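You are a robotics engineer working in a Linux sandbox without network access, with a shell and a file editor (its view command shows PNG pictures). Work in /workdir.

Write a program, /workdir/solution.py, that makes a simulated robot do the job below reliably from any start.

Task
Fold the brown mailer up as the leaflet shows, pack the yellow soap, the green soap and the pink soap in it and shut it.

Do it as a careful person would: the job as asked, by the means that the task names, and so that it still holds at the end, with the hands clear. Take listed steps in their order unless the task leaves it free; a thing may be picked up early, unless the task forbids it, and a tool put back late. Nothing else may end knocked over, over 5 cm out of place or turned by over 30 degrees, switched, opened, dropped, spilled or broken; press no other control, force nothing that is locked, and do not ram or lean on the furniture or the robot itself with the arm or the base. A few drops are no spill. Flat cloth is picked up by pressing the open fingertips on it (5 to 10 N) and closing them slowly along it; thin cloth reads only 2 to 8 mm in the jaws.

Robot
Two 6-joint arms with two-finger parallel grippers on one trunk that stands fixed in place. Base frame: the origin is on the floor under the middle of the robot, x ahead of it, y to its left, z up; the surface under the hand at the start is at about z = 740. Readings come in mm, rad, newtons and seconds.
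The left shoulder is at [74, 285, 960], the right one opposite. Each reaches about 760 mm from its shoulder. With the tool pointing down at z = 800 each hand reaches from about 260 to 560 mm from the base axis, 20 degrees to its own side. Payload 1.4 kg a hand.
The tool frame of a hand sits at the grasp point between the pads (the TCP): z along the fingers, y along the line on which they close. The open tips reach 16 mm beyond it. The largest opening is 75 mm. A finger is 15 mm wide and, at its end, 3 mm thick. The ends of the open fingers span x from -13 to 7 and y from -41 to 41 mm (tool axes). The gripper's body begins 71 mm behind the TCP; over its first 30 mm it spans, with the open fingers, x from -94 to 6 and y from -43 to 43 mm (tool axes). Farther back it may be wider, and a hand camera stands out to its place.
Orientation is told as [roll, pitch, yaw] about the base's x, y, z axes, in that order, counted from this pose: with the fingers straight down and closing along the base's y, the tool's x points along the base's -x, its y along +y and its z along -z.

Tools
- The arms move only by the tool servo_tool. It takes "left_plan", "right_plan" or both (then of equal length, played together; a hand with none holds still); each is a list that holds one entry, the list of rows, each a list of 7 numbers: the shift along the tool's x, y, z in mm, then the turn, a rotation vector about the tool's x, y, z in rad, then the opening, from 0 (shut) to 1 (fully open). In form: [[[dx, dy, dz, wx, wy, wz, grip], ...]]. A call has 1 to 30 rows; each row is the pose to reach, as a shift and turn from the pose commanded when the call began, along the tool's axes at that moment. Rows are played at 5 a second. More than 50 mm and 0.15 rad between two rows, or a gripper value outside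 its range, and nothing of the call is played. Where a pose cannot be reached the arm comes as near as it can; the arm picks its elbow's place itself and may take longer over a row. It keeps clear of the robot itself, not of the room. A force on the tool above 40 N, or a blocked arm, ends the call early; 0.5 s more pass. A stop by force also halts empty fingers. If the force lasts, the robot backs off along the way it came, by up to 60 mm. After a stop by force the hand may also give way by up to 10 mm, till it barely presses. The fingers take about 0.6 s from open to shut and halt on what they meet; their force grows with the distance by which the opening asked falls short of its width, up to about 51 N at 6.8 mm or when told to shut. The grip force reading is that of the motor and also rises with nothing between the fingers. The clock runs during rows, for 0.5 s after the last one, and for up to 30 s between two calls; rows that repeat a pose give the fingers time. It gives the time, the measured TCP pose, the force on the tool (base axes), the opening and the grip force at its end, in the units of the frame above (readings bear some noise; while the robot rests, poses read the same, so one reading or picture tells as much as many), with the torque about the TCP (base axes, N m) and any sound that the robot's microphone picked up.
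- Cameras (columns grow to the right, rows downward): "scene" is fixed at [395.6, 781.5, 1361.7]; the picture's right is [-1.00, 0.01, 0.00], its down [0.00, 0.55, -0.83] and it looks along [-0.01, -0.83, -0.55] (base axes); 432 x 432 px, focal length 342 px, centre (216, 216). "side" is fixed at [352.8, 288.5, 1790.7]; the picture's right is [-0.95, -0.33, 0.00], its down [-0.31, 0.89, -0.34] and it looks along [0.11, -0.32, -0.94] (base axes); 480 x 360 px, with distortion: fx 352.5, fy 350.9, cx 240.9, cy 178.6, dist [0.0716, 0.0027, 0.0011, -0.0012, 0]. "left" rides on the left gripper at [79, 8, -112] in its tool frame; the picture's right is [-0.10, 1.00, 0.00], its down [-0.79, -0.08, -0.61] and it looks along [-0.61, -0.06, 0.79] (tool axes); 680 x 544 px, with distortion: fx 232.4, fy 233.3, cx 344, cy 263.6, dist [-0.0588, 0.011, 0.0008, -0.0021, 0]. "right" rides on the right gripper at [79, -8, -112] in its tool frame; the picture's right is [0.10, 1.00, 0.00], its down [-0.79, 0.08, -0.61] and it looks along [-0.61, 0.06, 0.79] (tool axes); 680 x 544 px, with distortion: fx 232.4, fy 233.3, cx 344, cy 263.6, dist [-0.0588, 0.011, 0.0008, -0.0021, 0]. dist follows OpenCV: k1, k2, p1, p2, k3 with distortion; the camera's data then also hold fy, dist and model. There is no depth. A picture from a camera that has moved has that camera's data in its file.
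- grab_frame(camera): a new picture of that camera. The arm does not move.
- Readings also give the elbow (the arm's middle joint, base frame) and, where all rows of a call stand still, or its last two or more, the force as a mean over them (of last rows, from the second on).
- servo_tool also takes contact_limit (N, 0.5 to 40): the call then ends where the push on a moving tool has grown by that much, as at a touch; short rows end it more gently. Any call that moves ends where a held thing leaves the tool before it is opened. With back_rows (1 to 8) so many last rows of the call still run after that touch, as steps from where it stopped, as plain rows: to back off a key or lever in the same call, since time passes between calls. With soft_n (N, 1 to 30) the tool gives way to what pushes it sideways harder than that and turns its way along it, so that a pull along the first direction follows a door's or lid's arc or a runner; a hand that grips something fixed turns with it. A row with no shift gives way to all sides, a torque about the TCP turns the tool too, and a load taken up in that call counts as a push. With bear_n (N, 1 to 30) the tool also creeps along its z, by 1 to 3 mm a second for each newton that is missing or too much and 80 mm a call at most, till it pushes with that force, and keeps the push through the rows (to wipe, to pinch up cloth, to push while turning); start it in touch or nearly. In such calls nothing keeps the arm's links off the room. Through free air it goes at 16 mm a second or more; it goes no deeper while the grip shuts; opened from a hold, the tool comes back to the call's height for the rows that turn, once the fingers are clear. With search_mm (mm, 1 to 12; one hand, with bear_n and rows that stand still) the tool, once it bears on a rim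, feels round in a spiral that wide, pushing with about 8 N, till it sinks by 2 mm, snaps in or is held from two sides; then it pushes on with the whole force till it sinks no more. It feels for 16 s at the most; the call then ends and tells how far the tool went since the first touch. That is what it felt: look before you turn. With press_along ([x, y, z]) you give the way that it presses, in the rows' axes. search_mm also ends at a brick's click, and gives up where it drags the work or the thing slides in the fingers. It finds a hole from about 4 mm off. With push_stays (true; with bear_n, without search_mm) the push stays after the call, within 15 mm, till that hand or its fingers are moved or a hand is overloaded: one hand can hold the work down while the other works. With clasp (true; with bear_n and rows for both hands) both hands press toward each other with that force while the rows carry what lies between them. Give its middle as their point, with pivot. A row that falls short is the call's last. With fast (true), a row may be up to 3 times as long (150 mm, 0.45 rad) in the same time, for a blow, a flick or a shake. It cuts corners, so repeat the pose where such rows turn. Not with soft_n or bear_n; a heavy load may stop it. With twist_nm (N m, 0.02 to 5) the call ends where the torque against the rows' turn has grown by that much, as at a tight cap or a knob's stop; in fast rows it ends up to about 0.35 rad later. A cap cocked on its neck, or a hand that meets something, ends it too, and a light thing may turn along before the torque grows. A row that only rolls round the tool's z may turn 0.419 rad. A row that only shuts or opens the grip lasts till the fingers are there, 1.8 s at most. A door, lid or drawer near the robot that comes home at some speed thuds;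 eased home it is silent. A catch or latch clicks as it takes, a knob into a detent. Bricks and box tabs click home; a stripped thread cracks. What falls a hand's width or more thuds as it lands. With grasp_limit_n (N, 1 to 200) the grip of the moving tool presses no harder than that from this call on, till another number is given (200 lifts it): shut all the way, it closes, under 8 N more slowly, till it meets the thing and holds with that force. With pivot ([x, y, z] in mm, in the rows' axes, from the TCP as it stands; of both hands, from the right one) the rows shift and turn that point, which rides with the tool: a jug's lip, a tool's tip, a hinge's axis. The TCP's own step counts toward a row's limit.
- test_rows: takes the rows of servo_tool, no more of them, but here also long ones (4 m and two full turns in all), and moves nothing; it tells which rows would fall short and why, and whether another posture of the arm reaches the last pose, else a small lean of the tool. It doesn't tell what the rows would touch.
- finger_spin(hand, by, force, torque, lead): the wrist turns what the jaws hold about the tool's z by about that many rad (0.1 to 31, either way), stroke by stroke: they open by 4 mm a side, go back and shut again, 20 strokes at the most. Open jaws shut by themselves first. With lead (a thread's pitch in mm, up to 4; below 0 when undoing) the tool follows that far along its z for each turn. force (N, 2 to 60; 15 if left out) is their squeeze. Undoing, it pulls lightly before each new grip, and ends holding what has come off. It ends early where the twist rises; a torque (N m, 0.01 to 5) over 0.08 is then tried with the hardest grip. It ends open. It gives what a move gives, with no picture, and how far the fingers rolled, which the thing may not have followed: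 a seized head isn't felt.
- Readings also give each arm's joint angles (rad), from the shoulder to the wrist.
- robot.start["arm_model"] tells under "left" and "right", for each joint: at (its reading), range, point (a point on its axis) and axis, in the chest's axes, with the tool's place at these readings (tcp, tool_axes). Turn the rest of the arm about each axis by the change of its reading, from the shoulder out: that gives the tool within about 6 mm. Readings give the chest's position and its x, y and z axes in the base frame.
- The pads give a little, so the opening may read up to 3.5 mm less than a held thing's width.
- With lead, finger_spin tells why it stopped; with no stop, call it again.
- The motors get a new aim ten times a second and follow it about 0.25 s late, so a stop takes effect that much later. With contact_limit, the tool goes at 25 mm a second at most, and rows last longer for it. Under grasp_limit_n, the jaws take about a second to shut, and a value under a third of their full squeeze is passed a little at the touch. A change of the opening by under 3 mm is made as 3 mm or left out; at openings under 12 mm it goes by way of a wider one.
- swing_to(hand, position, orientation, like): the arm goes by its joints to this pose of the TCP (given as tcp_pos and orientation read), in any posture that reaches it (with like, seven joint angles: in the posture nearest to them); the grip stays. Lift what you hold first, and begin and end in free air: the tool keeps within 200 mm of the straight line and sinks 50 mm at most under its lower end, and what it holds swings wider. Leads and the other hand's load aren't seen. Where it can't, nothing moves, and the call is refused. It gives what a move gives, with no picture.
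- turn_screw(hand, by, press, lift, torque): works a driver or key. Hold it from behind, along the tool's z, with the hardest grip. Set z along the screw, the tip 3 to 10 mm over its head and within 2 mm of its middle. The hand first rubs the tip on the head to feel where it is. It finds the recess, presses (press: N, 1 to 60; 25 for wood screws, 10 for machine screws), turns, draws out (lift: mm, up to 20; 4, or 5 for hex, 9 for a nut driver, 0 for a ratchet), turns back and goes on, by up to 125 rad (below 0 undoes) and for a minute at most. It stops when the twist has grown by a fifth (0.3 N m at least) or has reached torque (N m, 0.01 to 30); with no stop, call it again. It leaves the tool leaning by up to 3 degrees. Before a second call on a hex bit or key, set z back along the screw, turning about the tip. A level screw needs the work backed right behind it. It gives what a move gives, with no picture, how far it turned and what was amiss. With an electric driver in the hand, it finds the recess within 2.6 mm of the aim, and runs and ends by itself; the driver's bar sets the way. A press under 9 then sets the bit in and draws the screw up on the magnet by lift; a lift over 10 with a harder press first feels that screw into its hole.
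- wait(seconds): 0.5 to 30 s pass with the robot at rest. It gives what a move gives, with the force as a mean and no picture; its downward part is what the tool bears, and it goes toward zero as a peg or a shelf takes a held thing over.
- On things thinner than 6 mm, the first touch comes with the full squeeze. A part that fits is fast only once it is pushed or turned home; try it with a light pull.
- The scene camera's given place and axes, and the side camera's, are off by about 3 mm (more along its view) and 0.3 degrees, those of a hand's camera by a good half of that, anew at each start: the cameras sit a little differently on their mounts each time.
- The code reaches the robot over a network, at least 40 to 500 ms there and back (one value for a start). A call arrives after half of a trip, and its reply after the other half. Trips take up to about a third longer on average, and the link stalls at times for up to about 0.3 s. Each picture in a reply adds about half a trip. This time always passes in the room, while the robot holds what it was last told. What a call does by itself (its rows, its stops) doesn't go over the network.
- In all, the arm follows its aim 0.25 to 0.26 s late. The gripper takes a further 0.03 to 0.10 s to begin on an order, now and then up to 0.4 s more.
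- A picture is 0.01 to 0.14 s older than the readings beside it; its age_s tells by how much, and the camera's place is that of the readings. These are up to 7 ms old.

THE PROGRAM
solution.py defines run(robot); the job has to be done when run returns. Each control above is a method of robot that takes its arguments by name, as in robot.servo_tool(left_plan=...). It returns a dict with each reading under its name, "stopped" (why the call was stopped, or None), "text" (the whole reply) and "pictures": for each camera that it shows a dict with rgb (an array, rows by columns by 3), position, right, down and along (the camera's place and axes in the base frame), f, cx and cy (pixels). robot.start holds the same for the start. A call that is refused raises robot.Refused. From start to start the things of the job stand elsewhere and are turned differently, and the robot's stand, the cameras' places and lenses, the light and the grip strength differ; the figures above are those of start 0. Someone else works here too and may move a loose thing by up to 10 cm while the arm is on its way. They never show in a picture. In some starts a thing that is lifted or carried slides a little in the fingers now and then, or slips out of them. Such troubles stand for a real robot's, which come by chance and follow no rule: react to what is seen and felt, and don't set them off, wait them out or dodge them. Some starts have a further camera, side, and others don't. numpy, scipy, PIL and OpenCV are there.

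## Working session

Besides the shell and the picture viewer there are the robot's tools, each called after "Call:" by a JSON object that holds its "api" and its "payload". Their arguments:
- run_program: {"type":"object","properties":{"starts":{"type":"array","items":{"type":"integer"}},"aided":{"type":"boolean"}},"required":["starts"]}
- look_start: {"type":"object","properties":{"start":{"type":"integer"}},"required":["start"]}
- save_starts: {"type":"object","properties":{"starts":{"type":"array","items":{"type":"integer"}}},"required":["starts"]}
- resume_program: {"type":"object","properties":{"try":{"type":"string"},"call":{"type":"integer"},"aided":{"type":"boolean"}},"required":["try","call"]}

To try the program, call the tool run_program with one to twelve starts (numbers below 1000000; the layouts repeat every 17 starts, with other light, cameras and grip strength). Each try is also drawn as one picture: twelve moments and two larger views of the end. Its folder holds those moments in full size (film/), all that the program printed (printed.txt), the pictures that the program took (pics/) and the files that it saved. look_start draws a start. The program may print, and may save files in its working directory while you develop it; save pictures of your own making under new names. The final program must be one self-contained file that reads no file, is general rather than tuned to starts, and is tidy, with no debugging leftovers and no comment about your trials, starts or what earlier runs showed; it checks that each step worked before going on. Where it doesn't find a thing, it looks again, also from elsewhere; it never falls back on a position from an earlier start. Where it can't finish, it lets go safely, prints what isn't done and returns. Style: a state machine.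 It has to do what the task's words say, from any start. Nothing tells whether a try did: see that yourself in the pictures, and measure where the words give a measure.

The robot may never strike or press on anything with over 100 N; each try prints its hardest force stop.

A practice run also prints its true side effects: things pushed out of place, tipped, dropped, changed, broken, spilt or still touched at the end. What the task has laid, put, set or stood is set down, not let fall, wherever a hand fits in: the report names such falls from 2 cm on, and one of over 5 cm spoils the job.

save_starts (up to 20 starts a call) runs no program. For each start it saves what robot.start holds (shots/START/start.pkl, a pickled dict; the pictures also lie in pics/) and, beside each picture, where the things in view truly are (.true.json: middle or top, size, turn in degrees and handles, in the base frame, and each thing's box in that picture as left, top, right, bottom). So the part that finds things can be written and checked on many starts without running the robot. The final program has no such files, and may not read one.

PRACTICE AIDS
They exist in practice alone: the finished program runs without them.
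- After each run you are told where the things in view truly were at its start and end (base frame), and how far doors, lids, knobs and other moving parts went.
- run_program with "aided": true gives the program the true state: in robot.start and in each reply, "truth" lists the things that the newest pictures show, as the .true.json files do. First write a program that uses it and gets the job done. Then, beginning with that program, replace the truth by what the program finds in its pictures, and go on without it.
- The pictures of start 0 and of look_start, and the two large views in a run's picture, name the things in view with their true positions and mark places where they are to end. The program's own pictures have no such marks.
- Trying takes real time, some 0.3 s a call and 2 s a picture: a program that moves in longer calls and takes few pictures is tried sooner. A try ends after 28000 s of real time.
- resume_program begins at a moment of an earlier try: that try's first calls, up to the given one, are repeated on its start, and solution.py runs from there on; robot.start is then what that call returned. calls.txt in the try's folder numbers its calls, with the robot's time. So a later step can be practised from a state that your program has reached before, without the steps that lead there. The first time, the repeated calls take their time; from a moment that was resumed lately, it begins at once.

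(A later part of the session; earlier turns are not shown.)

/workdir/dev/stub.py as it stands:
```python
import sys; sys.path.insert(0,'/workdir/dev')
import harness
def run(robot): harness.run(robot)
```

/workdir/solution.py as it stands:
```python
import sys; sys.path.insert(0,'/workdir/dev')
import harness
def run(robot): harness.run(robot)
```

```bash
cd /workdir; ls; wc src/*; cat build.sh; cat dev/o.sh; cat dev/opts.json
```

```text
build.sh
dev
pics
runs
shots
solution.py
src
start0
tmp
tools.py
  235  1388  8764 src/p1_geometry.py
  116   731  5153 src/p2_mailer.py
  507  3430 26883 src/p3_sight.py
  223  1251 10837 src/p4_motion.py
  114   690  4486 src/p5_poses.py
  671  3687 34044 src/p6_job.py
 1866 11177 90167 total
#!/bin/bash
# joins the parts; "final" writes the self-contained solution.py, anything else keeps the development stub
cd /workdir; cat src/p[0-9]*.py > dev/prog.py
if [ "$1" = final ]; then cp dev/prog.py solution.py; else cp dev/stub.py solution.py; fi
#!/bin/bash
# usage: o.sh RUN_START CALL STEPS [TRACE...]  (RUN_START '-' for a whole try)
python3 - "$@" <<'PY'
import sys,json
r,c,n,*t=sys.argv[1:]
o=dict(steps=int(n),trace=[x for x in t if x.isupper() and x[0]!='-'],stop=[x[1:] for x in t if x[0]=='-'],halt=0 if 'nohalt' in t else 1)
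if r!='-': o['resume']=f'/workdir/runs/{r}/s{int(c):03d}.pkl'
for x in t:
    if x.startswith('exp'): o['exp']=x
json.dump(o,open('/workdir/dev/opts.json','w'))
PY
/workdir/build.sh
{"steps": 1, "trace": [], "stop": [], "halt": 1, "resume": "/workdir/runs/107_start2/s194.pkl", "exp": "exp3"}
```

```bash
cd /workdir; cat src/p6_job.py
```

```text
# ----------------------------------------------------------------------------------------- the job

class State(Enum):
    """The states; each value names the method that carries it out."""
    RECOVER = 'recover'
    FIND = 'find'
    FIND_SOAP = 'find_soap'
    MOVE_SOAP = 'move_soap'
    CENTRE = 'centre'
    BACK_EAR = 'fold_back_ear'
    BACK_WALL = 'raise_back_wall'
    FRONT_WALL = 'raise_front_wall'
    FRONT_EAR = 'fold_front_ear'
    SIDE_WALL = 'roll_side_wall'
    PACK = 'pack'
    CREASE_WINGS = 'crease_wings'
    CREASE_TUCK = 'crease_tuck'
    WINGS_IN = 'put_wings_in'
    TUCK_IN = 'put_tuck_in'
    PRESS_HOME = 'press_home'
    DONE = 'done'


class Job(Hands):
    """The state machine. Every state begins and ends with both hands clear above the mailer."""

    TRIES = 4
    SOAP_LEAN = 27  # the lean of a grip that keeps the hand clear of the upright lid

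    def __init__(self, robot):
        super().__init__(robot)
        self.found = self.troubled = False
        self.home = self.first_home = None
        self.soaps = {}  # the poses of those on the mat
        self.packed = {}  # the x of each in the mailer
        self.tries = Counter()

    def run(self):
        state, *subject = step = self.decide()
        while state is not State.DONE and self.tries[step] < self.TRIES:
            self.tries[step] += 1
            self.carry_out(state, subject)
            state, *subject = step = self.decide()
        print('The mailer is folded, packed and shut.' if state is State.DONE else f'Not done: {self.left_to_do()}.')

    def carry_out(self, state, subject):
        self.arms.heard = ''
        try:
            getattr(self, state.value)(*subject)
            self.survey()
        except (Trouble, self.robot.Refused) as trouble:
            self.note_trouble(state, trouble)
        else:
            self.troubled = False
            del self.tries[State.RECOVER, ]

    def note_trouble(self, state, trouble):
        print(f'Trouble in {state.name}: {trouble}')
        self.troubled = True

    def left_to_do(self):
        folding = ['folding the walls'] * any(('outer', side) not in self.model.locked for side in BOTH)
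        packing = [f'packing the {name} soap' for name in SOAP_HUES if name not in self.packed]
        return ', '.join(folding + packing + ['shutting the lid'])

    def decide(self):
        """The next state and its subject, from what the model shows."""
        angle, walls = self.model.angle, [side for side in BOTH if ('outer', side) not in self.model.locked]
        if self.troubled:
            return State.RECOVER,
        if not self.found:
            return State.FIND,
        for name, soap in self.soaps.items():
            awkward = self.awkward(soap, 16 if self.tries[State.PACK, name] else 10)
            if (self.crowds(soap) if walls else awkward) and self.tries[State.MOVE_SOAP, name] < self.TRIES:
                return State.MOVE_SOAP, name
        if len(walls) == 2:
            flat = bool(angle('back') < 25)
            if self.off(self.first_home if flat else self.home) and self.tries[State.CENTRE, flat] < self.TRIES:
                return State.CENTRE, flat
            for side in BOTH:
                if flat and angle(('back_ear', side)) < 82:
                    return State.BACK_EAR, side
            if flat:
                return State.BACK_WALL,
            if angle('front') < 72:
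                return State.FRONT_WALL,
        for side in walls:
            if angle(('front_ear', side)) < 82:
                return State.FRONT_EAR, side
        if walls:
            return State.SIDE_WALL, walls[0]
        for name in SOAP_HUES:
            if name not in self.packed:
                return State.PACK if name in self.soaps else State.FIND_SOAP, name
        if angle('lid') < 25:
            if min(angle(('wing', side)) for side in BOTH) < 45:
                return State.CREASE_WINGS,
            return (State.CREASE_TUCK,) if angle('tuck') < 45 else (State.WINGS_IN,)
        if angle('lid') < 56 or angle('tuck') < 82:
            return State.TUCK_IN,
        return (State.PRESS_HOME,) if angle('lid') < 86 else (State.DONE,)

    # ---- looking round

    def survey(self):
        """Takes the hands to where they wait, and looks with both."""
        place = on_table(*np.clip(self.model.place[:2, 3], (360, -70), (440, 70)))
        self.move(BOTH, Way(READY, place=place), grip=WIDEST, grasp_limit_n=200)
        for side in sorted(self.arms.adrift):
            self.arms.swing(side, self.arms.goal[side])
        self.note_soaps(self.look(BOTH, slid=6))

    def recover(self):
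        """Lets go, draws the hands out and up, and doubts every crease that is not locked."""
        for side in list(self.load):
            self.load.pop(side)
        self.jaws(BOTH, 40, grasp_limit_n=200)
        self.move(BOTH, lambda side: [backed(self.real(side), 45), shifted(backed(self.real(side), 60), z=40)],
                  step=20, may_stop=True)
        for name in INDEX.keys() - self.model.locked.keys() - {'floor'}:
            self.model.expect(name, self.model.angle(name), 25)

    def fixed_views(self):
        return [self.view_of(self.picture(camera)) for camera in self.robot.start['pictures'] if camera not in SIDE_NAME.values()]

    def find(self):
        """Finds the blank and the soaps, and chooses where to work."""
        for side in BOTH:
            self.arms.swing(side, self.for_arm(side, Way(shifted(READY, z=30), place=on_table(*HOME)))[0])
        self.jaws(BOTH, WIDEST)
        views = []
        for side in BOTH:
            picture = self.picture(SIDE_NAME[side])
            mount, seen = find_mount(View(picture, side), self.arms.width(side))
            self.mount[side] = mount if seen > 0.4 else self.mount[side]
            views.append(self.view_of(picture, side))
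        fixed = self.fixed_views()
        place, fit = max(find_blank(fixed), find_blank(views), key=lambda found: found[1])
        if fit < 0.3:
            raise Trouble('the blank is not seen')
        self.model = Model(place)
        views = self.look(BOTH) + fixed
        self.note_soaps(views)
        self.choose_home(views)
        self.found = True

    def note_soaps(self, views):
        """Notes where the soaps are that these pictures show. The nearest view counts."""
        seen = [(norm(soap[:3, 3] - view.eye) * (1 if view.side else 0.4), name, soap) for view in views
                for name, soap in find_soaps(view, SOAP_HUES.keys() - self.packed.keys(), self.model.place).items()]
        for _, name, soap in sorted(seen, key=lambda item: -item[0]):
            self.soaps[name] = soap
        for name, soap in list(self.soaps.items()):
            if self.model.locked and in_mailer(self.model.place, soap[:3, 3]):
                self.packed[name] = apply(inv(self.model.place), self.soaps.pop(name)[:3, 3])[0]
                self.model.cover_floor()

    def choose_home(self, views):
        """Where the mailer is worked on: midway between the soaps, and short of what stands behind the flat blank."""
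        ys = [soap[1, 3] for soap in self.soaps.values()]
        y = np.clip((min([y for y in ys if y > 0], default=300) + max([y for y in ys if y < 0], default=-300)) / 2, -25, 25)
        far = max(apply(self.model.place, outline)[:, 0].max() for outline in OUTLINE)
        while far < 660 and on_mat(views, far + 20, y, 0, 100) > 0.85:
            far += 10
        self.home, self.first_home = on_table(HOME[0], y), on_table(np.clip(far - 273, 300, 360), y)

    def off(self, home, slack=1):
        distance, angle = apart(self.model.place, home)
        return distance > 22 * slack or angle > 7 * slack

    # ---- placing the mailer

    def centre(self, flat):
        """Slides the mailer to its place under two fingertips."""
        start, goal = self.model.place, self.first_home if flat else self.home
        spots = np.array([(x, y, 0) for x in range(-210, 211, 10) for y in range(-100, 200, 10)], float)
        spots = spots[(panel_at(spots[:, None] + 24 * np.vstack([np.eye(3), -np.eye(3)])) != 255).all(1)]
        if any(self.model.angle(name) > 8 for name in INDEX):
            spots = spots[(np.abs(spots[:, 0]) > 145) & (np.abs(spots[:, 1]) < 25)]

        def finger(side, z, force=0):
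            wanted = (390, -130 * side, TABLE)
            spot = min(spots, key=lambda p: sum(norm(apply(T, p) - wanted) ** 2 for T in (start, goal)))
            return Way(from_front((0, 0, z), 8), force=-force * EZ, place=on_table(*apply(start, spot)[:2]))

        def tips():
            return np.array([apply(self.true_pose(side), TIP) for side in BOTH])

        def drag(side):
            now, tip = self.model.place, apply(self.true_pose(side), TIP)
            shifts = [apply(between(now, goal, share) @ inv(now), tip) - tip for share in np.linspace(0, 1, 9)]
            return [Way(self.held(side), force=-3 * EZ, place=shifted(now, *shift[:2])) for shift in shifts]

        self.move(BOTH, lambda side: [finger(side, 100), finger(side, 22)], grip=0)
        self.look(BOTH)
        if apart(self.model.place, start)[0] > 12:
            return
        self.move(BOTH, lambda side: [finger(side, 1.5), finger(side, 0, 3)], step=8)
        for _ in range(3):
            before = tips()
            self.move(BOTH, drag, step=14)
            self.model.put(carried(before, tips()) @ self.model.place, 10, 5)
            self.look(BOTH, free=False)
            if not self.off(goal, 0.6):
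                break
        self.move(BOTH, lambda side: [Way(self.real(side), force=-2 * EZ), *(shifted(self.real(side), z=z) for z in (10, 100))])

    def carry_home(self, sides):
        """Slides the mailer to its place with hands that grip it."""
        if apart(self.model.place, self.home)[0] > 8 or apart(self.model.place, self.home)[1] > 3:
            self.move(sides, lambda side: [Way(shifted(self.held(side), z=z), place=place)
                                           for z, place in ((2, None), (2, self.home), (0, self.home))], step=18)
            self.model.put(self.home, 6, 3)

    # ---- front and back walls, and their ears

    def pin(self, side, T, force):
        """Holds the blank down with the shut fingertips. Returns the Way that does so."""
        way = Way(shifted(T, z=-1), force=-force * EZ)
        self.move(side, T, way, step=7)
        return way

    def push_flap(self, side, pin, ways, step):
        """One hand goes through these Ways, while the one that pins the blank pushes back."""
        holding = self.held(-side)
        back = [Way(holding, force=pin.force + way.force * (1, -1, 0)) for way in ways]
        self.move(BOTH, lambda hand: ways if hand == side else back, step=step)

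    def fold_flap(self, side, pin, name, finger, crease, length, force, slant, lowest):
        """With a fingertip under a raised flap, folds it far over, so that it springs back to upright.

        The finger begins with this slant, and with its tip at the height `lowest`.
        """
        first = np.clip(self.model.angle(name), 12, 60)
        under = np.clip((length * sin(first) - lowest) / cos(slant), 9, 0.36 * length)

        def lifting(a):
            lean = np.interp(a, (35, 70), (slant, 20))
            z = max(length * sin(a) - under * cos(lean), lowest)
            return finger(crease + length * cos(a) - under * sin(lean), z, lean, -0.6 * force, 0.25 * force)

        def pressing(a, f):
            reach, lean = 0.77 * length, np.interp(a, (90, 150), (20, 10))
            return finger(crease + reach * cos(a) + HALF * sin(a), reach * sin(a) - HALF * cos(a), lean, -f * sin(a), f * cos(a))

        self.push_flap(side, pin, [lifting(a) for a in np.linspace(first, 70, 10)], 10)
        self.model.expect(name, 50, 25)
        self.look(side, free=False)
        if self.model.angle(name) < 35:
            self.move(side, finger(crease + length + 8, 75, 15))
            return
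        over = [pressing(a, force * np.interp(a, (78, 156), (0.5, 1))) for a in np.linspace(78, 156, 7)]
        self.push_flap(side, pin, over, 12)
        self.arms.wait(5)
        self.push_flap(side, pin, [pressing(135, force / 3), pressing(112, 0), pressing(90, 0), finger(crease + 14, 90, 10)], 20)
        self.model.expect(name, 85, 22)

    def fold_back_ear(self, side):
        """Pries an ear up by its cut edge till it leaves room for a fingertip, and then folds it."""
        ear, length, spot = ('back_ear', side), 48.2, from_front((55, 76, HALF), 10)
        edge = EAR_X + length
        self.move(BOTH, lambda hand: [at_back_ear(edge + 8, z, 10) if hand == side else Way(shifted(spot, z=z), 0) for z in (75, 16)])
        self.look(BOTH)
        pin = self.pin(-side, spot, 16)
        for _ in range(3):
            if self.model.angle(ear) > 9:
                self.move(side, at_back_ear(edge + 6, 2, 20), step=10)
                self.fold_flap(side, pin, ear, at_back_ear, EAR_X, length, 3.5, 20, 2)
                break
            ways = [at_back_ear(edge + 6, 3, 10), at_back_ear(edge + 6, -1.5, 10, 0, -3), at_back_ear(edge, -1.5, 10, -7, -2)]
            ways += [at_back_ear(EAR_X + np.sqrt(length ** 2 - z ** 2), z - 2, 10, z / 9 - 7) for z in range(4, 37, 4)]
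            self.push_flap(side, pin, ways + [at_back_ear(edge + 8, 36, 10), at_back_ear(edge + 8, 16, 15)], 7)
            self.model.expect(ear, 12, 9)
            self.look(side)
        self.rise(BOTH)

    def rise(self, sides, z=90):
        """Lifts the hands straight up till the fingertips are at least this high."""
        def ways(side):
            T = self.real(side)
            return [shifted(T, z=8), shifted(T, z=max(8, z - apply(T, TIP)[2]))]

        self.move(sides, ways)

    def raise_back_wall(self):
        """Takes the back wall by its ears, and creases it."""
        def low(angle):
            return on_back_ear(angle, angle - 2, 14, 22)

        def high(angle):
            return on_back_ear(angle, angle - 50, 28, 16)

        self.move(BOTH, backed(low(0), 52), grip=36)
        self.look(BOTH)
        self.move(BOTH, low(0), step=15)
        self.jaws(BOTH, 0)
        self.move(BOTH, *(shifted(low(angle), z=-1) for angle in range(5, 51, 5)), step=12)
        self.model.expect('back', 48, 9)
        self.look(BOTH, slid=6, tipped=1, free=False)
        for side in BOTH:
            self.jaws(side, 24)
            self.move(side, on_back_ear(50, 25, 24, 18), high(50))
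            self.jaws(side, 0)
        self.carry_home(BOTH)
        self.move(BOTH, *(shifted(high(angle), z=-1) for angle in range(55, 98, 6)), step=12)
        self.arms.wait(10)
        self.move(BOTH, high(85), high(72), high(60), high(50), step=12)
        self.model.expect('back', 46, 10)
        self.let_go(BOTH)

    def nearer_hand(self):
        return RIGHT if self.model.place[1, 3] < 0 else LEFT

    def raise_front_wall(self):
        """One hand tips the blank by its lid, so that the other gets under the front wall; then it pins the floor."""
< truncated lines 317-394 >
...    self.look(side, slid=5)
        holding = self.held(-side)
        self.move(-side, about(FLOOR_EDGE, EY, 14) @ holding, step=12)
        self.move(side, roller((245, 22), 40, 10), roller((205, 18), 40, 10), step=20)
        self.move(-side, Way(holding, force=-8 * EZ), step=12)
        self.move(side, *(roller(under_strip(a, a / 5, a / 5, 40), *rest)
                          for a, *rest in ((20, 40, 15, 0), (32, 35, 22, 0), (45, 30, 28, 30), (60, 25, 28, 60))), step=14)
        self.expect_strip(side, 66, 7, 6, 7)
        self.look(side, slid=5, tipped=1)
        self.move(side, roller(under_strip(73, 14, 16, 42), 25, grip=66), roller(under_strip(82, 18, 30, 42), 25, grip=66),
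                  roller(under_strip(88, 22, 45, 40), 27, grip=64), roller(under_strip(90, 25, 62, 40), 27, grip=60),
                  step=14, contact_limit=16)
        self.expect_strip(side, 90, 60, 14, 8)
        self.look(side, slid=4, tipped=1)
        if first:
            upright = about(BACK_CREASE, EX, np.clip(91 - self.model.angle('back'), 0, 14)) @ self.held(-side)
            self.move(-side, Way(upright, force=-8 * EZ), step=8)
            self.model.expect('back', 90, 3)
        self.move(side, roller((56, 53), 16, grip=52), roller((58, 40), 8, grip=46), roller((62, 26), 3, grip=40),
                  roller((70, 19), grip=32), roller((80, 17), grip=22), roller((87, 18), grip=14), step=14, contact_limit=20, may_stop=True)
        self.expect_strip(side, 90, 72, 100, 8)
        self.click_home(side)
        self.jaws(BOTH, 34, grasp_limit_n=200)
        self.move(BOTH, lambda hand: [backed(self.real(hand), 75)], step=25)
        if ('outer', side) not in self.model.locked:
            raise Trouble('the tabs did not click')

    def click_home(self, side):
        """Pinches a rolled wall and strokes it downward, harder each time, till its tabs click."""
        for squeeze in (8, 8, 12, 16):
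            self.move(side, roller((90, 19), grip=10), hold=3, grasp_limit_n=200)
            self.move(side, self.held(side), shifted(self.held(side), z=-13), grip=0, step=4, hold=1,
                      grasp_limit_n=squeeze, may_stop=True)
            if 'heard: click' in self.arms.heard:
                self.model.lock(side)
                break
            self.jaws(side, 16, grasp_limit_n=200)

    def expect_strip(self, side, outer, top, inner, sd):
        for name, angle in (('outer', outer), ('top', top), ('inner', inner)):
            self.model.expect((name, side), angle, sd)

    # ---- soaps

    def hand_for(self, soap):
        return RIGHT if soap[1, 3] < self.home[1, 3] else LEFT

    def ease_at(self, soap, lean):
        side = self.hand_for(soap)
        return min(ease(side, self.model.as_read(side, soap @ on_soap(lean, z))) for z in (0, 45))

    def crowds(self, soap, room=280):
        """Whether a soap lies where the blank or a hand will be."""
        x, y = soap[:2, 3]
        return np.hypot(x - np.clip(x, self.first_home[0, 3], self.home[0, 3]), y - self.home[1, 3]) < room

    def awkward(self, soap, margin):
        """Whether a soap can't be taken with the grip that packing needs."""
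        return self.ease_at(soap, self.SOAP_LEAN) < margin

    def find_soap(self, name):
        """Looks for a soap with the fixed cameras, then with the hands from several places."""
        self.note_soaps(self.fixed_views())
        lookouts = [Way(from_front((60, -10, 150), 10, 5)), Way(from_side((250, 0, 190)), place=on_table(340, 0)),
                    Way(from_front((320, 0, 190), 0, 5), place=on_table(400, 0))]
        for way in lookouts:
            for side in BOTH:
                if name not in self.soaps.keys() | self.packed.keys():
                    self.move(side, way)
                    self.note_soaps([self.snap(side)])
                    self.move(side, Way(READY, place=self.home))

    def take(self, name, lean):
        """Lifts a soap off the mat. Returns the hand, and the pose in which the soap lay."""
        soap = self.soaps[name]
        side = self.hand_for(soap)
        for z, y in ((120, 15), (45, 0), (45, 0), (45, 0)):
            self.move(side, Way(on_soap(lean, z, y), place=soap), grip=WIDEST)
            aim, soap = soap, self.see_soap(side, name, soap)
            if self.hand_for(soap) != side or self.ease_at(soap, lean) < 0:
                raise Trouble(f'the {name} soap lies elsewhere now')
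            if z < 100 and apart(aim, soap)[0] < 12:
                break
        self.move(side, Way(on_soap(lean), place=soap), step=15, contact_limit=15, may_stop=True)
        if np.max(np.divide(apart(soap, self.see_soap(side, name, soap)), (10, 15))) > 1:
            raise Trouble(f'the {name} soap has moved')
        self.move(side, self.held(side), grip=0, hold=2, grasp_limit_n=10)
        del self.soaps[name]
        if not self.holds_soap(side):
            raise Trouble(f'the {name} soap is not in the fingers')
        self.load[side] = [apply(inv(on_soap(lean)), SOAP_CORNERS * 1.15)]
        clear = shifted(soap, x=max(0, 370 - soap[0, 3]))  # nearer the trunk the camera has no room to turn
        self.move(side, *(Way(on_soap(lean, CARRY), place=place) for place in (soap, clear)), step=25)
        return side, soap

    def see_soap(self, side, name, near):
        """A soap's pose from a hand's camera: of its two like ones, that which is turned about as `near` is."""
        self.arms.wait(0.5)
        self.arms.settle(side)
        self.meant[side] = self.arms.goal[side]
        del self.soaps[name]
        self.soaps |= find_soaps(self.snap(side), [name], self.model.place)
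        if name not in self.soaps:
            raise Trouble(f'the {name} soap is not where it was')
        return min(both_ways(self.soaps[name]), key=lambda soap: apart(soap, near)[1])

    def holds_soap(self, side):
        return 36 < self.arms.width(side) < 47

    def move_soap(self, name):
        """Moves a soap to free mat, where it is out of the way and easy to take."""
        views = self.fixed_views() + [self.snap(side) for side in BOTH]
        self.note_soaps(views)
        soap, lean = max(((soap, lean) for soap in both_ways(self.soaps[name]) for lean in (0, 8, 16, 27)),
                         key=lambda grip: min(self.ease_at(*grip), 15) + 3 * grip[0][0, 1] - grip[1] / 20)
        side = self.hand_for(soap)
        spots = [on_table(x, -side * y, z=TABLE) for x in range(340, 561, 15) for y in range(270, 430, 12)]
        spots = [spot for spot in spots if not self.crowds(spot, 302) and not self.awkward(spot, 22)]

        def merit(spot):
            others = [apart(spot, other)[0] for key, other in self.soaps.items() if key != name]
            free = max(on_mat(views, *spot[:2, 3], 55, 50) + 0.3 * (apart(spot, soap)[0] < 60), 0.5)
            return min(free, 0.95) + min([*others, 110]) / 100 - apart(spot, soap)[0] / 2000

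        spot = max(spots, key=merit)
        self.soaps[name] = soap
        side, start = self.take(name, lean)
        spot[2, 3] = start[2, 3]
        self.move(side, Way(on_soap(lean, CARRY), place=spot), step=25)
        self.move(side, Way(on_soap(lean, -6), place=spot), step=10, contact_limit=8, may_stop=True)
        self.load.clear()
        self.jaws(side, WIDEST, grasp_limit_n=200)
        self.rise(side, 130)
        self.note_soaps([self.snap(side)])

    def pack(self, name):
        """Sets a soap down in the third of the mailer that is most free."""
        side, start = self.take(name, self.SOAP_LEAN)
        slot = max((1, 0, -1), key=lambda slot: min([45, *(abs(53 * slot * side - x) for x in self.packed.values())]))
        lean = -10 * slot

        def above(z, y=0):
            return shifted(pose(turn(EY, lean)) @ on_soap(self.SOAP_LEAN), 53 * slot, 4 + y, HALF + 0.35 * abs(lean) + z)

        aside = max(0, 160 - 53 * slot)
        self.move(side, shifted(above(CARRY, -25), x=aside + 30), shifted(above(85, -25), x=aside),
                  above(85, -20), above(74, -6), step=30)
        self.look(side)
        self.move(side, above(30), above(-3), step=15, contact_limit=8, may_stop=True)
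        if not self.holds_soap(side) or apply(self.real(side), TIP)[2] > 32:
            raise Trouble(f'the {name} soap did not go in')
        self.load.clear()
        self.jaws(side, 50)
        self.move(side, above(30), above(70, -8), above(110, -25))
        self.note_soaps([self.snap(side)])

    # ---- the lid

    def crease_wings(self):
        """Takes the lid by both wings, and creases one after the other."""
        def wings(right, left):
            self.move(BOTH, lambda side: [shifted(on_wing(angle), z=-1) for angle in (right if side == RIGHT else left)])

        now = {side: self.model.angle(('wing', side)) for side in BOTH}
        self.move(BOTH, lambda side: [shifted(backed(on_wing(now[side]), 85), y=-25), backed(on_wing(now[side]), 52)], grip=40)
        self.look(BOTH)
        self.move(BOTH, lambda side: [on_wing(now[side])], step=18)
        self.jaws(BOTH, 0)
        self.carry_home(BOTH)
        wings(np.linspace(now[RIGHT], 120, 11), np.linspace(now[LEFT], 35, 11))
        self.arms.wait(2)
        wings(np.linspace(120, 35, 9), np.linspace(35, 120, 9))
        self.arms.wait(2)
        wings(np.linspace(35, 62, 6), np.linspace(120, 62, 6))
        for side in BOTH:
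            self.model.expect(('wing', side), 60, 12)
        self.let_go(BOTH, distance=70)

    def crease_tuck(self):
        """The left hand holds the lid by a wing, and the right one turns the tuck."""
        wing, lid, tuck = (self.model.angle(name) for name in (('wing', LEFT), 'lid', 'tuck'))
        self.move(BOTH, lambda side: [backed(on_tuck(lid, tuck) if side == RIGHT else on_wing(wing, lid), d) for d in (85, 60)], grip=40)
        self.look(BOTH)
        wing, lid, tuck = (self.model.angle(name) for name in (('wing', LEFT), 'lid', 'tuck'))

        def bend(angles, **options):
            self.move(BOTH, lambda side: [on_tuck(*pair) if side == RIGHT else shifted(on_wing(wing, pair[0]), z=-1)
                                          for pair in angles], **options)

        bend([(lid, tuck)], step=20)
        self.jaws(BOTH, 0)
        bend(np.linspace((lid, tuck), (-30, 112), 11), step=25)
        self.arms.wait(3)
        bend([(-20, 95), (-10, 75), (0, 62)], step=25)
        self.model.expect('lid', 0, 7)
        self.model.expect('tuck', 58, 12)
        self.let_go(BOTH, distance=70)

    def put_wings_in(self):
        """Both hands squeeze the wings in and lower the lid between the side walls; then one creases the lid."""
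        lid, tuck = self.model.angle('lid'), self.model.angle('tuck')
        self.move(BOTH, round_wing(lid, tuck, 160, 26, 75, 20), round_wing(lid, tuck, 124, 26, 64, 12))
        self.look(BOTH)
        lid, tuck = self.model.angle('lid'), self.model.angle('tuck')
        self.move(BOTH, round_wing(lid, tuck, 105, 30, 64, 10), round_wing(lid, tuck, 88, 33, 64, 6), step=10)
        for side in BOTH:
            self.model.expect(('wing', side), 92, 7)
        self.look(BOTH)
        self.move(BOTH, *(round_wing(angle, tuck + bend, 87, 32, 62, clear) for angle, bend, clear
                          in ((lid + 2, 4, -2), (12, 10, -3), (25, 14, -3.5), (42, 16, -3.5))), step=12)
        self.model.expect('lid', 42, 9)
        self.model.expect('tuck', tuck + 12, 9)
        self.move(RIGHT, shifted(self.held(RIGHT), 10, -8, 14), shifted(self.held(RIGHT), 10, -25, 30))
        self.move(RIGHT, poke(on_lid(42, 84, 15) + 35 * EZ, 18, 10))
        self.look(RIGHT, slid=6)
        self.move(RIGHT, poke(on_lid(40, 84, 15), 18, 10), poke(on_lid(48, 84, 15), 18, 10), step=10)
        self.move(LEFT, shifted(self.held(LEFT), 20, z=10), shifted(self.held(LEFT), 110, -20, 40))
        self.move(RIGHT, *(poke(on_lid(angle, 84, 15), 18, 10) for angle in np.linspace(52, 78, 5)), step=10, contact_limit=20)
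        self.arms.wait(3)
        self.move(RIGHT, *(poke(on_lid(angle, 84, 15), 18, 10) for angle in (65, 55, 45)),
                  poke(on_lid(42, 84, 15) + 35 * EZ, 18, 10), step=15)
        self.model.expect('lid', 46, 10)
        self.model.expect('tuck', tuck, 9)

    def put_tuck_in(self):
        """The left hand backs the mailer, and the right one draws the tuck in behind the front wall."""
        def backing(y, z):
            return poke((0, WALL_Y + y, WALL_HEIGHT + z), 48, -12)

        def at_tuck(lid, tuck, away, clear=0):
            return fork(*apply(tuck_frame(lid, tuck), (0, HALF + clear, 42))[1:], away, 70)

        def draw(*ways):
            self.move(RIGHT, *(way._replace(place=aim) for way in ways), step=8, contact_limit=22)

        self.move(RIGHT, poke((30, -85, 160), 15, 25))
        self.move(LEFT, shifted(backing(22, 45).pose, x=60), backing(22, 15), grip=0)
        self.look(LEFT)
        self.move(LEFT, backing(16, -14), backing(2, -14), step=15)
        self.move(RIGHT, at_tuck(self.model.angle('lid'), self.model.angle('tuck'), 25, 22), grip=70)
        self.look(RIGHT)
        lid, aim = min(self.model.angle('lid'), 49), self.model.place
        draw(at_tuck(self.model.angle('lid'), self.model.angle('tuck') + 5, 25))
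        for tuck in (88, 106, 119, 119, 119, 119):  # both soft arms give way, so the aim goes beyond the mailer
            way = at_tuck(lid, tuck, 35 - tuck / 7.5)
            draw(way)
            self.model.expect('lid', lid + 1, 6)
            self.model.expect('tuck', tuck - 6, 9)
            self.look(RIGHT, slid=6, free=False)
            _, short, low = np.clip(way.pose[:3, 3] - self.real(RIGHT)[:3, 3], -8, 8)
            if tuck == 119 and short < 3:
                break
            aim = aim @ pose(None, (0, 1.4 * short, 0.5 * low))
        aim = between(aim, self.model.place, 0.3)
        draw(fork(-34, 88, 16, 56), fork(-35, 85, 13, 42))
        self.model.expect('lid', 52, 7)
        self.model.expect('tuck', 128, 10)
        self.look(RIGHT, slid=5, free=False)
        self.move(RIGHT, fork(-40, 76, 12, 40, 3), fork(-44, 73, 11, 42, 5), fork(-58, 74, 9, 56, 5), step=8)
        self.move(LEFT, *(shifted(self.held(LEFT), *shift) for shift in ((0, 15, 5), (60, 20, 60), (160, -20, 80))))
        self.move(RIGHT, fork(-72, 72, 4, 58, 5), step=8)
        self.move(RIGHT, shifted(self.held(RIGHT), y=-12, z=70), step=20)
        self.model.expect('lid', 65, 12)
        self.model.expect('tuck', 90, 20)

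    def press_home(self):
        lid = self.model.angle('lid')
        self.move(RIGHT, poke(on_lid(lid, 82) + 50 * EZ, 12, 8), poke(on_lid(lid, 82) + 20 * EZ, 12, 8))
        self.look(RIGHT)
        self.move(RIGHT, *(poke(on_lid(angle, 82), 12, 8) for angle in np.linspace(lid, 90, 4)),
                  poke(on_lid(90, 82, clear=-8), 12, 8), step=8, hold=2, contact_limit=20, may_stop=True)
        self.rise(RIGHT, 150)
        self.model.expect('lid', 86, 9)
        self.model.expect('tuck', 92, 6)


def run(robot):
    Job(robot).run()
```

```bash
cd /workdir; cat src/p4_motion.py src/p5_poses.py
```

```text
# ------------------------------------------------------------------------------------------ motion

class Trouble(Exception):
    """A step did not go as planned."""


def cut_up(starts, paths, step, angle):
    """The hands' paths of (pose, opening) in rows of at most this step and angle, keeping pace with each other."""
    rows, last = {side: [] for side in paths}, dict(starts)
    for i in range(max(map(len, paths.values()))):
        goals = {side: path[min(i, len(path) - 1)] for side, path in paths.items()}
        spans = [np.divide(apart(last[side][0], T), (step, angle)) for side, (T, _) in goals.items()]
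        count = max(1, int(np.ceil(np.max(spans) - 1e-6)))
        for side, (T, grip) in goals.items():
            start, old_grip = last[side]
            rows[side] += [(on_the_way(side, start, T, t), old_grip + t * (grip - old_grip))
                           for t in np.arange(1, count + 1) / count]
        last = goals
    return rows


class Arms:
    """Moves the arms through poses as they are read, ahead of the friction in their joints."""

    def __init__(self, robot):
        self.robot, self.reply, self.heard = robot, robot.start, ''
        self.goal = {side: self.reading(side) for side in BOTH}
        self.sent = dict(self.goal)  # the goal with the allowance for friction
        self.grip = {side: min(self.width(side), WIDEST) for side in BOTH}
        self.lag = {side: np.zeros(6) for side in BOTH}
        self.adrift = set(BOTH)  # hands whose commanded pose is only roughly known

    def reading(self, side):
        name = SIDE_NAME[side]
        R = Rotation.from_euler('xyz', self.reply[name + '_orientation']).as_matrix()
        return pose(R @ TOOL_DOWN, self.reply[name + '_tcp_pos'])

    def width(self, side):
        return self.reply[SIDE_NAME[side] + '_gripper_width']

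    def call(self, name, **arguments):
        self.reply = getattr(self.robot, name)(**arguments)
        self.heard += self.reply['text']

    def wait(self, seconds):
        self.call('wait', seconds=seconds)

    def swing(self, side, T):
        """Goes to a pose by the joints, which also makes the commanded pose known again."""
        self.call('swing_to', hand=SIDE_NAME[side], position=T[:3, 3].tolist(),
                  orientation=Rotation.from_matrix(T[:3, :3] @ TOOL_DOWN).as_euler('xyz').tolist(),
                  like=np.insert(arm_angles(side, T)[0], 2, 0).tolist())
        self.goal[side] = self.sent[side] = self.reading(side) if self.reply['stopped'] else T
        if not self.reply['stopped']:
            self.adrift.discard(side)

    def settle(self, side):
        """Takes stock of a hand that rests in free air."""
        self.goal[side] = self.reading(side)
        if side in self.adrift:
            self.sent[side] = arm_bent(side, self.goal[side], self.lag[side])
        self.lag[side] = arm_angles(side, self.sent[side])[0] - arm_angles(side, self.goal[side])[0]

    def ahead(self, side, rows):
        """The rows with each joint commanded ahead by as much as it will trail."""
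        last = arm_angles(side, self.goal[side])[0]
        for T, grip in rows:
            q = arm_angles(side, T)[0]
            self.lag[side] += (np.sign(q - last) * JOINT_LAG - self.lag[side]) * np.minimum(1, np.abs(q - last) / rad(0.15))
            last = q
            yield within_reach(side, arm_bent(side, T, self.lag[side])), grip

    def play(self, rows, **options):
        """Plays each hand's rows of (pose, opening) in one call. Returns why it ended early, or None."""
        plans = {}
        for side, part in rows.items():
            steps = [(inv(self.sent[side]) @ T, np.clip(grip / WIDEST, 0, 1)) for T, grip in part]
            plans[SIDE_NAME[side] + '_plan'] = [[np.r_[T[:3, 3], logr(T[:3, :3]), grip].tolist() for T, grip in steps]]
        self.call('servo_tool', **plans, **options)
        ended = self.reply['stopped'] or ('out of reach' if 'hand out of reach' in self.reply['text'] else None)
        for side, part in rows.items():
            self.sent[side], self.grip[side] = part[-1]
        for side in BOTH if 'now the measured one' in str(ended) else rows if ended else ():
            self.sent[side] = self.reading(side)
            self.adrift.add(side)
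        return ended

    def follow(self, paths, step, **options):
        """Plays each hand's path of (pose, opening). Returns why it ended early, or None."""
        rows = cut_up({side: (self.goal[side], self.grip[side]) for side in paths}, paths, step, min(7.5, step / 2.2))
        rows = {side: list(self.ahead(side, rows[side])) for side in paths}
        while any(rows.values()):
            rows = cut_up({side: (self.sent[side], self.grip[side]) for side in paths}, rows, 49, 8.4)
            ended, done = self.play({side: part[:30] for side, part in rows.items()}, **options), 30
            if ended:
                lost = re.search(r'row (\d+) \((\w+) hand\): the held thing left', ended)
                if lost:
                    done = int(lost[1])
                    self.grip |= {side: part[done - 1][1] for side, part in rows.items()}
                if not lost or self.grip[RIGHT if lost[2] == 'right' else LEFT] == 0:  # open fingers lose nothing
                    self.goal |= {side: self.reading(side) for side in paths}
                    return ended
            rows = {side: part[done:] for side, part in rows.items()}
        self.goal |= {side: path[-1][0] for side, path in paths.items()}
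        return None


TIP = vec(1.5, 0, 18)  # the end of the shut fingers, in the tool's frame
Way = namedtuple('Way', 'pose grip force point place', defaults=(None, None, TIP, None))
Way.__doc__ = """A pose for the right hand in the mailer's frame (or in that of `place`); the left hand mirrors it.

On the way there the opening goes to `grip`, and the tool's `point` comes to push with `force`.
"""


def mirrored(side, T):
    return np.diag([side, 1, 1, 1]) @ T @ np.diag([1, side, 1, 1])


def each(sides):
    return sides if isinstance(sides, tuple) else (sides,)


class Hands:
    """Moves the hands in the mailer's frame, and keeps the model up to date from their cameras."""

    def __init__(self, robot):
        self.robot, self.arms = robot, Arms(robot)
        self.model = Model(on_table(*HOME))
        self.mount = {side: nominal_mount(side) for side in BOTH}
        self.meant = dict(self.arms.goal)  # the goals without what is added for pushing
        self.load = {}

    def true_pose(self, side):
        return self.model.truly(side, self.arms.reading(side))

    def real(self, side):
        """Where the hand is, as a pose for a Way."""
        return mirrored(side, inv(self.model.place) @ self.true_pose(side))

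    def held(self, side):
        """Where the hand was last sent, as a pose for a Way."""
        return mirrored(side, inv(self.model.place) @ self.model.truly(side, self.meant[side]))

    def for_arm(self, side, way):
        """A Way's pose as the arm will read it, without and with what is added for pushing."""
        place = self.model.place if way.place is None else way.place
        T = self.model.as_read(side, place @ mirrored(side, way.pose))
        if way.force is None:
            return T, T
        force = place[:3, :3] @ (way.force * vec(side, 1, 1))
        return T, arm_bent(side, T, arm_give(side, T, force, way.point * vec(1, side, 1)))

    def move(self, sides, *ways, grip=None, step=45, hold=0, may_stop=False, **options):
        """Takes one hand or both through Ways or plain poses, or through what a function gives for each side.

        The opening goes to `grip` at once, rows are at most `step` mm long, and the last one is played
        `hold` more times. An early end raises Trouble, or with `may_stop` is returned.
        """
        paths, meant = {}, {}
        for side in each(sides):
            opening = self.arms.grip[side] = self.arms.grip[side] if grip is None else grip
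            paths[side] = []
            for way in ways[0](side) if callable(ways[0]) else ways:
                way = way if isinstance(way, Way) else Way(way)
                opening = opening if way.grip is None else min(way.grip, WIDEST)
                meant[side], goal = self.for_arm(side, way)
                paths[side].append((goal, opening))
            paths[side] += paths[side][-1:] * hold
        ended = self.arms.follow(paths, step, **options)
        for side in paths:
            self.model.hand_moved(side, 0.04 + np.dot(apart(self.meant[side], meant[side]), (1 / 400, 1 / 60)))
            self.meant[side] = self.arms.goal[side] if ended else meant[side]
        if ended and not may_stop:
            raise Trouble(ended)
        return ended

    def jaws(self, sides, grip, **options):
        """Changes the opening where the hands are."""
        for side in each(sides):
            self.arms.grip[side] = grip
        self.arms.follow({side: [(self.arms.goal[side], grip)] for side in each(sides)}, 45, **options)

    def let_go(self, sides, grip=30, distance=50):
        self.jaws(sides, grip)
        self.move(sides, lambda side: [backed(self.real(side), distance)])

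    def view_of(self, picture, side=None):
        """A picture as a View in which the grippers, and a soap in them, are marked."""
        view = View(picture, side)
        if side:
            view.reading, view.mount = self.arms.reading(side), self.mount[side]
            self.model.aim(view)
        for hand in BOTH:
            parts = hand_parts(self.arms.width(hand))[:-1 if hand == side else None] + self.load.get(hand, [])
            view.hide([apply(self.true_pose(hand), part) for part in parts])
        return view

    def picture(self, camera):
        return self.robot.grab_frame(camera=camera)['pictures'][camera]

    def snap(self, side):
        return self.view_of(self.picture(SIDE_NAME[side]), side)

    def look(self, sides, slid=3, tipped=0.5, free=True):
        """Fits the model to new pictures; `slid` and `tipped` tell how far the mailer may have moved."""
        self.arms.wait(0.5)
        for side in each(sides) if free else ():
            self.arms.settle(side)
            self.meant[side] = self.arms.goal[side]
        views = [self.snap(side) for side in each(sides)]
        self.model.loosen(slid, tipped)
        best = self.model.updated(views)
        doubted = [view.side for view in views if best.agreement[view.side] < 0.5 or best.strain > 60]
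        if doubted:
            others = [self.model.moved(views)] + [best.strayed(views, side) for side in doubted]
            best = max(best, *others, key=lambda model: model.score + 30 * (model is best))
        if min(best.agreement.values()) < 0.2:
            raise Trouble('the mailer is not as expected')
        self.model = best
        return views


# ------------------------------------------------------------------------------------------- poses
# All are for the right hand, in the mailer's frame: x is outward, y away from the robot, z up.

HOME = 405.0, 0.0  # where both arms reach all round the mailer
CARRY = 30  # how high a soap is carried over the mat
FLOOR_EDGE = vec(98.3, 0, -HALF)
BACK_CREASE = vec(0, WALL_Y, 0)


def from_front(point, inward=0, away=0, at=TIP):
    """Fingers down and closing along x, the camera on the robot's side; the tips lean inward and away."""
    R = turn(EY, inward) @ turn(EX, away)
    return tool(vec(*point), R @ -EZ, R @ -EY, at)


def from_side(point, inward=0, away=0, at=TIP):
    """Fingers down and closing along y, the camera on the outer side; the tips lean inward and away."""
    R = turn(EX, away) @ turn(EY, inward)
    return tool(vec(*point), R @ -EZ, R @ EX, at)


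READY = from_front((160, -25, 170), 28, 8)


def at_back_ear(out, z, lean, push=0, lift=0):
    """The outer fingertip at a back ear, `out` from the middle, pushing outward and upward."""
    pad = vec(1.5, -15, 18)
    return Way(from_front((out, 76, z), lean, at=pad), 30, vec(push, 0, lift), pad)


def at_front_wall(out, z, lean, push=0, lift=0, grip=30):
    """The same at the front wall."""
    pad = vec(5.5, grip / 2, 17.5)
    return Way(from_side((32, -out, z), np.interp(out, (35, 65), (30, 20)), lean, pad), grip, vec(0, -push, lift), pad)


def on_back_ear(angle, away, out, along):
    """A grip on a standing back ear while the back wall is at this angle."""
    return from_front(apply(about(BACK_CREASE, EX, angle), (EAR_X, WALL_Y + along, out)), 0, away)


def on_front_wall(angle, clear=0):
    reach = 39 + clear
    return from_side((65 + clear * sin(22), -WALL_Y - reach * cos(angle), reach * sin(angle)), 22, 90 - angle)


def at_front_ear(angle, force=0, z=38):
    """The shut fingers' side against the outer face of a standing front ear."""
    along, inward = vec(cos(angle), sin(angle), 0), vec(-sin(angle), cos(angle), 0)
    corner = vec(-5.5, np.interp(angle, (60, 110), (14, -5.3)), 0)
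    return Way(from_front(vec(EAR_X, -WALL_Y, z) + 33 * along - HALF * inward - corner), force=force * inward)


def roller(spot, inward=0, away=28, grip=0, y=-8):
    """The inner fingertip at (x, z), where it rolls a side wall."""
    return Way(from_front((spot[0], y, spot[1]), inward, away, (1.5, grip / 2, 17)), grip)


def under_strip(outer, top, inner, along):
    """The place (x, z) on the outer face of the inner wall when a side strip's creases have these angles."""
    a, b, c = np.cumsum((outer, top, inner))
    return vec(98.3 + 63 * cos(a) + 6.8 * cos(b) + along * cos(c) + 2.5 * sin(c),
               63 * sin(a) + 6.8 * sin(b) + along * sin(c) - 2.5 * cos(c))


def on_soap(away, z=0, y=0):
    """A grip across a soap, in the soap's frame."""
    return from_front((0, y - 13 * away / 27, 2 + z), 0, away, (6.5, 0, 16.5))


def lid_frame(lid):
    """Axes on the lid's crease: z along the lid, y out of its printed face."""
    return pose(turn(EX, lid), (0, WALL_Y, WALL_HEIGHT))


def tuck_frame(lid, tuck):
    return lid_frame(lid) @ pose(turn(EX, tuck), (0, 0, LID_LENGTH))


def on_wing(wing, lid=0):
    return lid_frame(lid) @ pose(turn(EZ, -wing), (86.5, 0, 0)) @ from_side((27, 0, 58), 48)


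def on_tuck(lid, tuck):
    return tuck_frame(lid, tuck) @ from_side((50, 0, 26), 45)


def across(a, b, z, at):
    """The Way that has one fingertip at a and the other at b, with the fingers about along z."""
    y = unit(b - a)
    z = unit(z - (z @ y) * y)
    return Way(tool((a + b) / 2, z, np.cross(y, z), at), norm(b - a))


def round_wing(lid, tuck, x, out, along, clear):
    """The outer fingertip beside a wing, the inner one `clear` above the tuck."""
    outer, inner = apply(lid_frame(lid), (x, -out, along)), apply(tuck_frame(lid, tuck), (x - 33, HALF + clear, 17))
    return across(outer, inner, vec(-0.6, sin(0.6 * lid + 5), -cos(0.6 * lid + 5)), (2, 0, 16.5))


def on_lid(lid, along, x=0, clear=0):
    return apply(lid_frame(lid), (x, HALF + clear, along))


def poke(point, inward, away):
    """The shut fingertips at a point."""
    return Way(from_side(point, inward, away, (4, 0, 17.5)), 0)


def fork(y, z, away, grip, press=0):
    """The front fingertip at (y, z), where it draws the tuck in; the other one may press on the lid."""
    return Way(from_side((4, y, z), 25, away, (5, grip / 2, 16.5)), grip, -press * vec(0, 0.4, 1))
```

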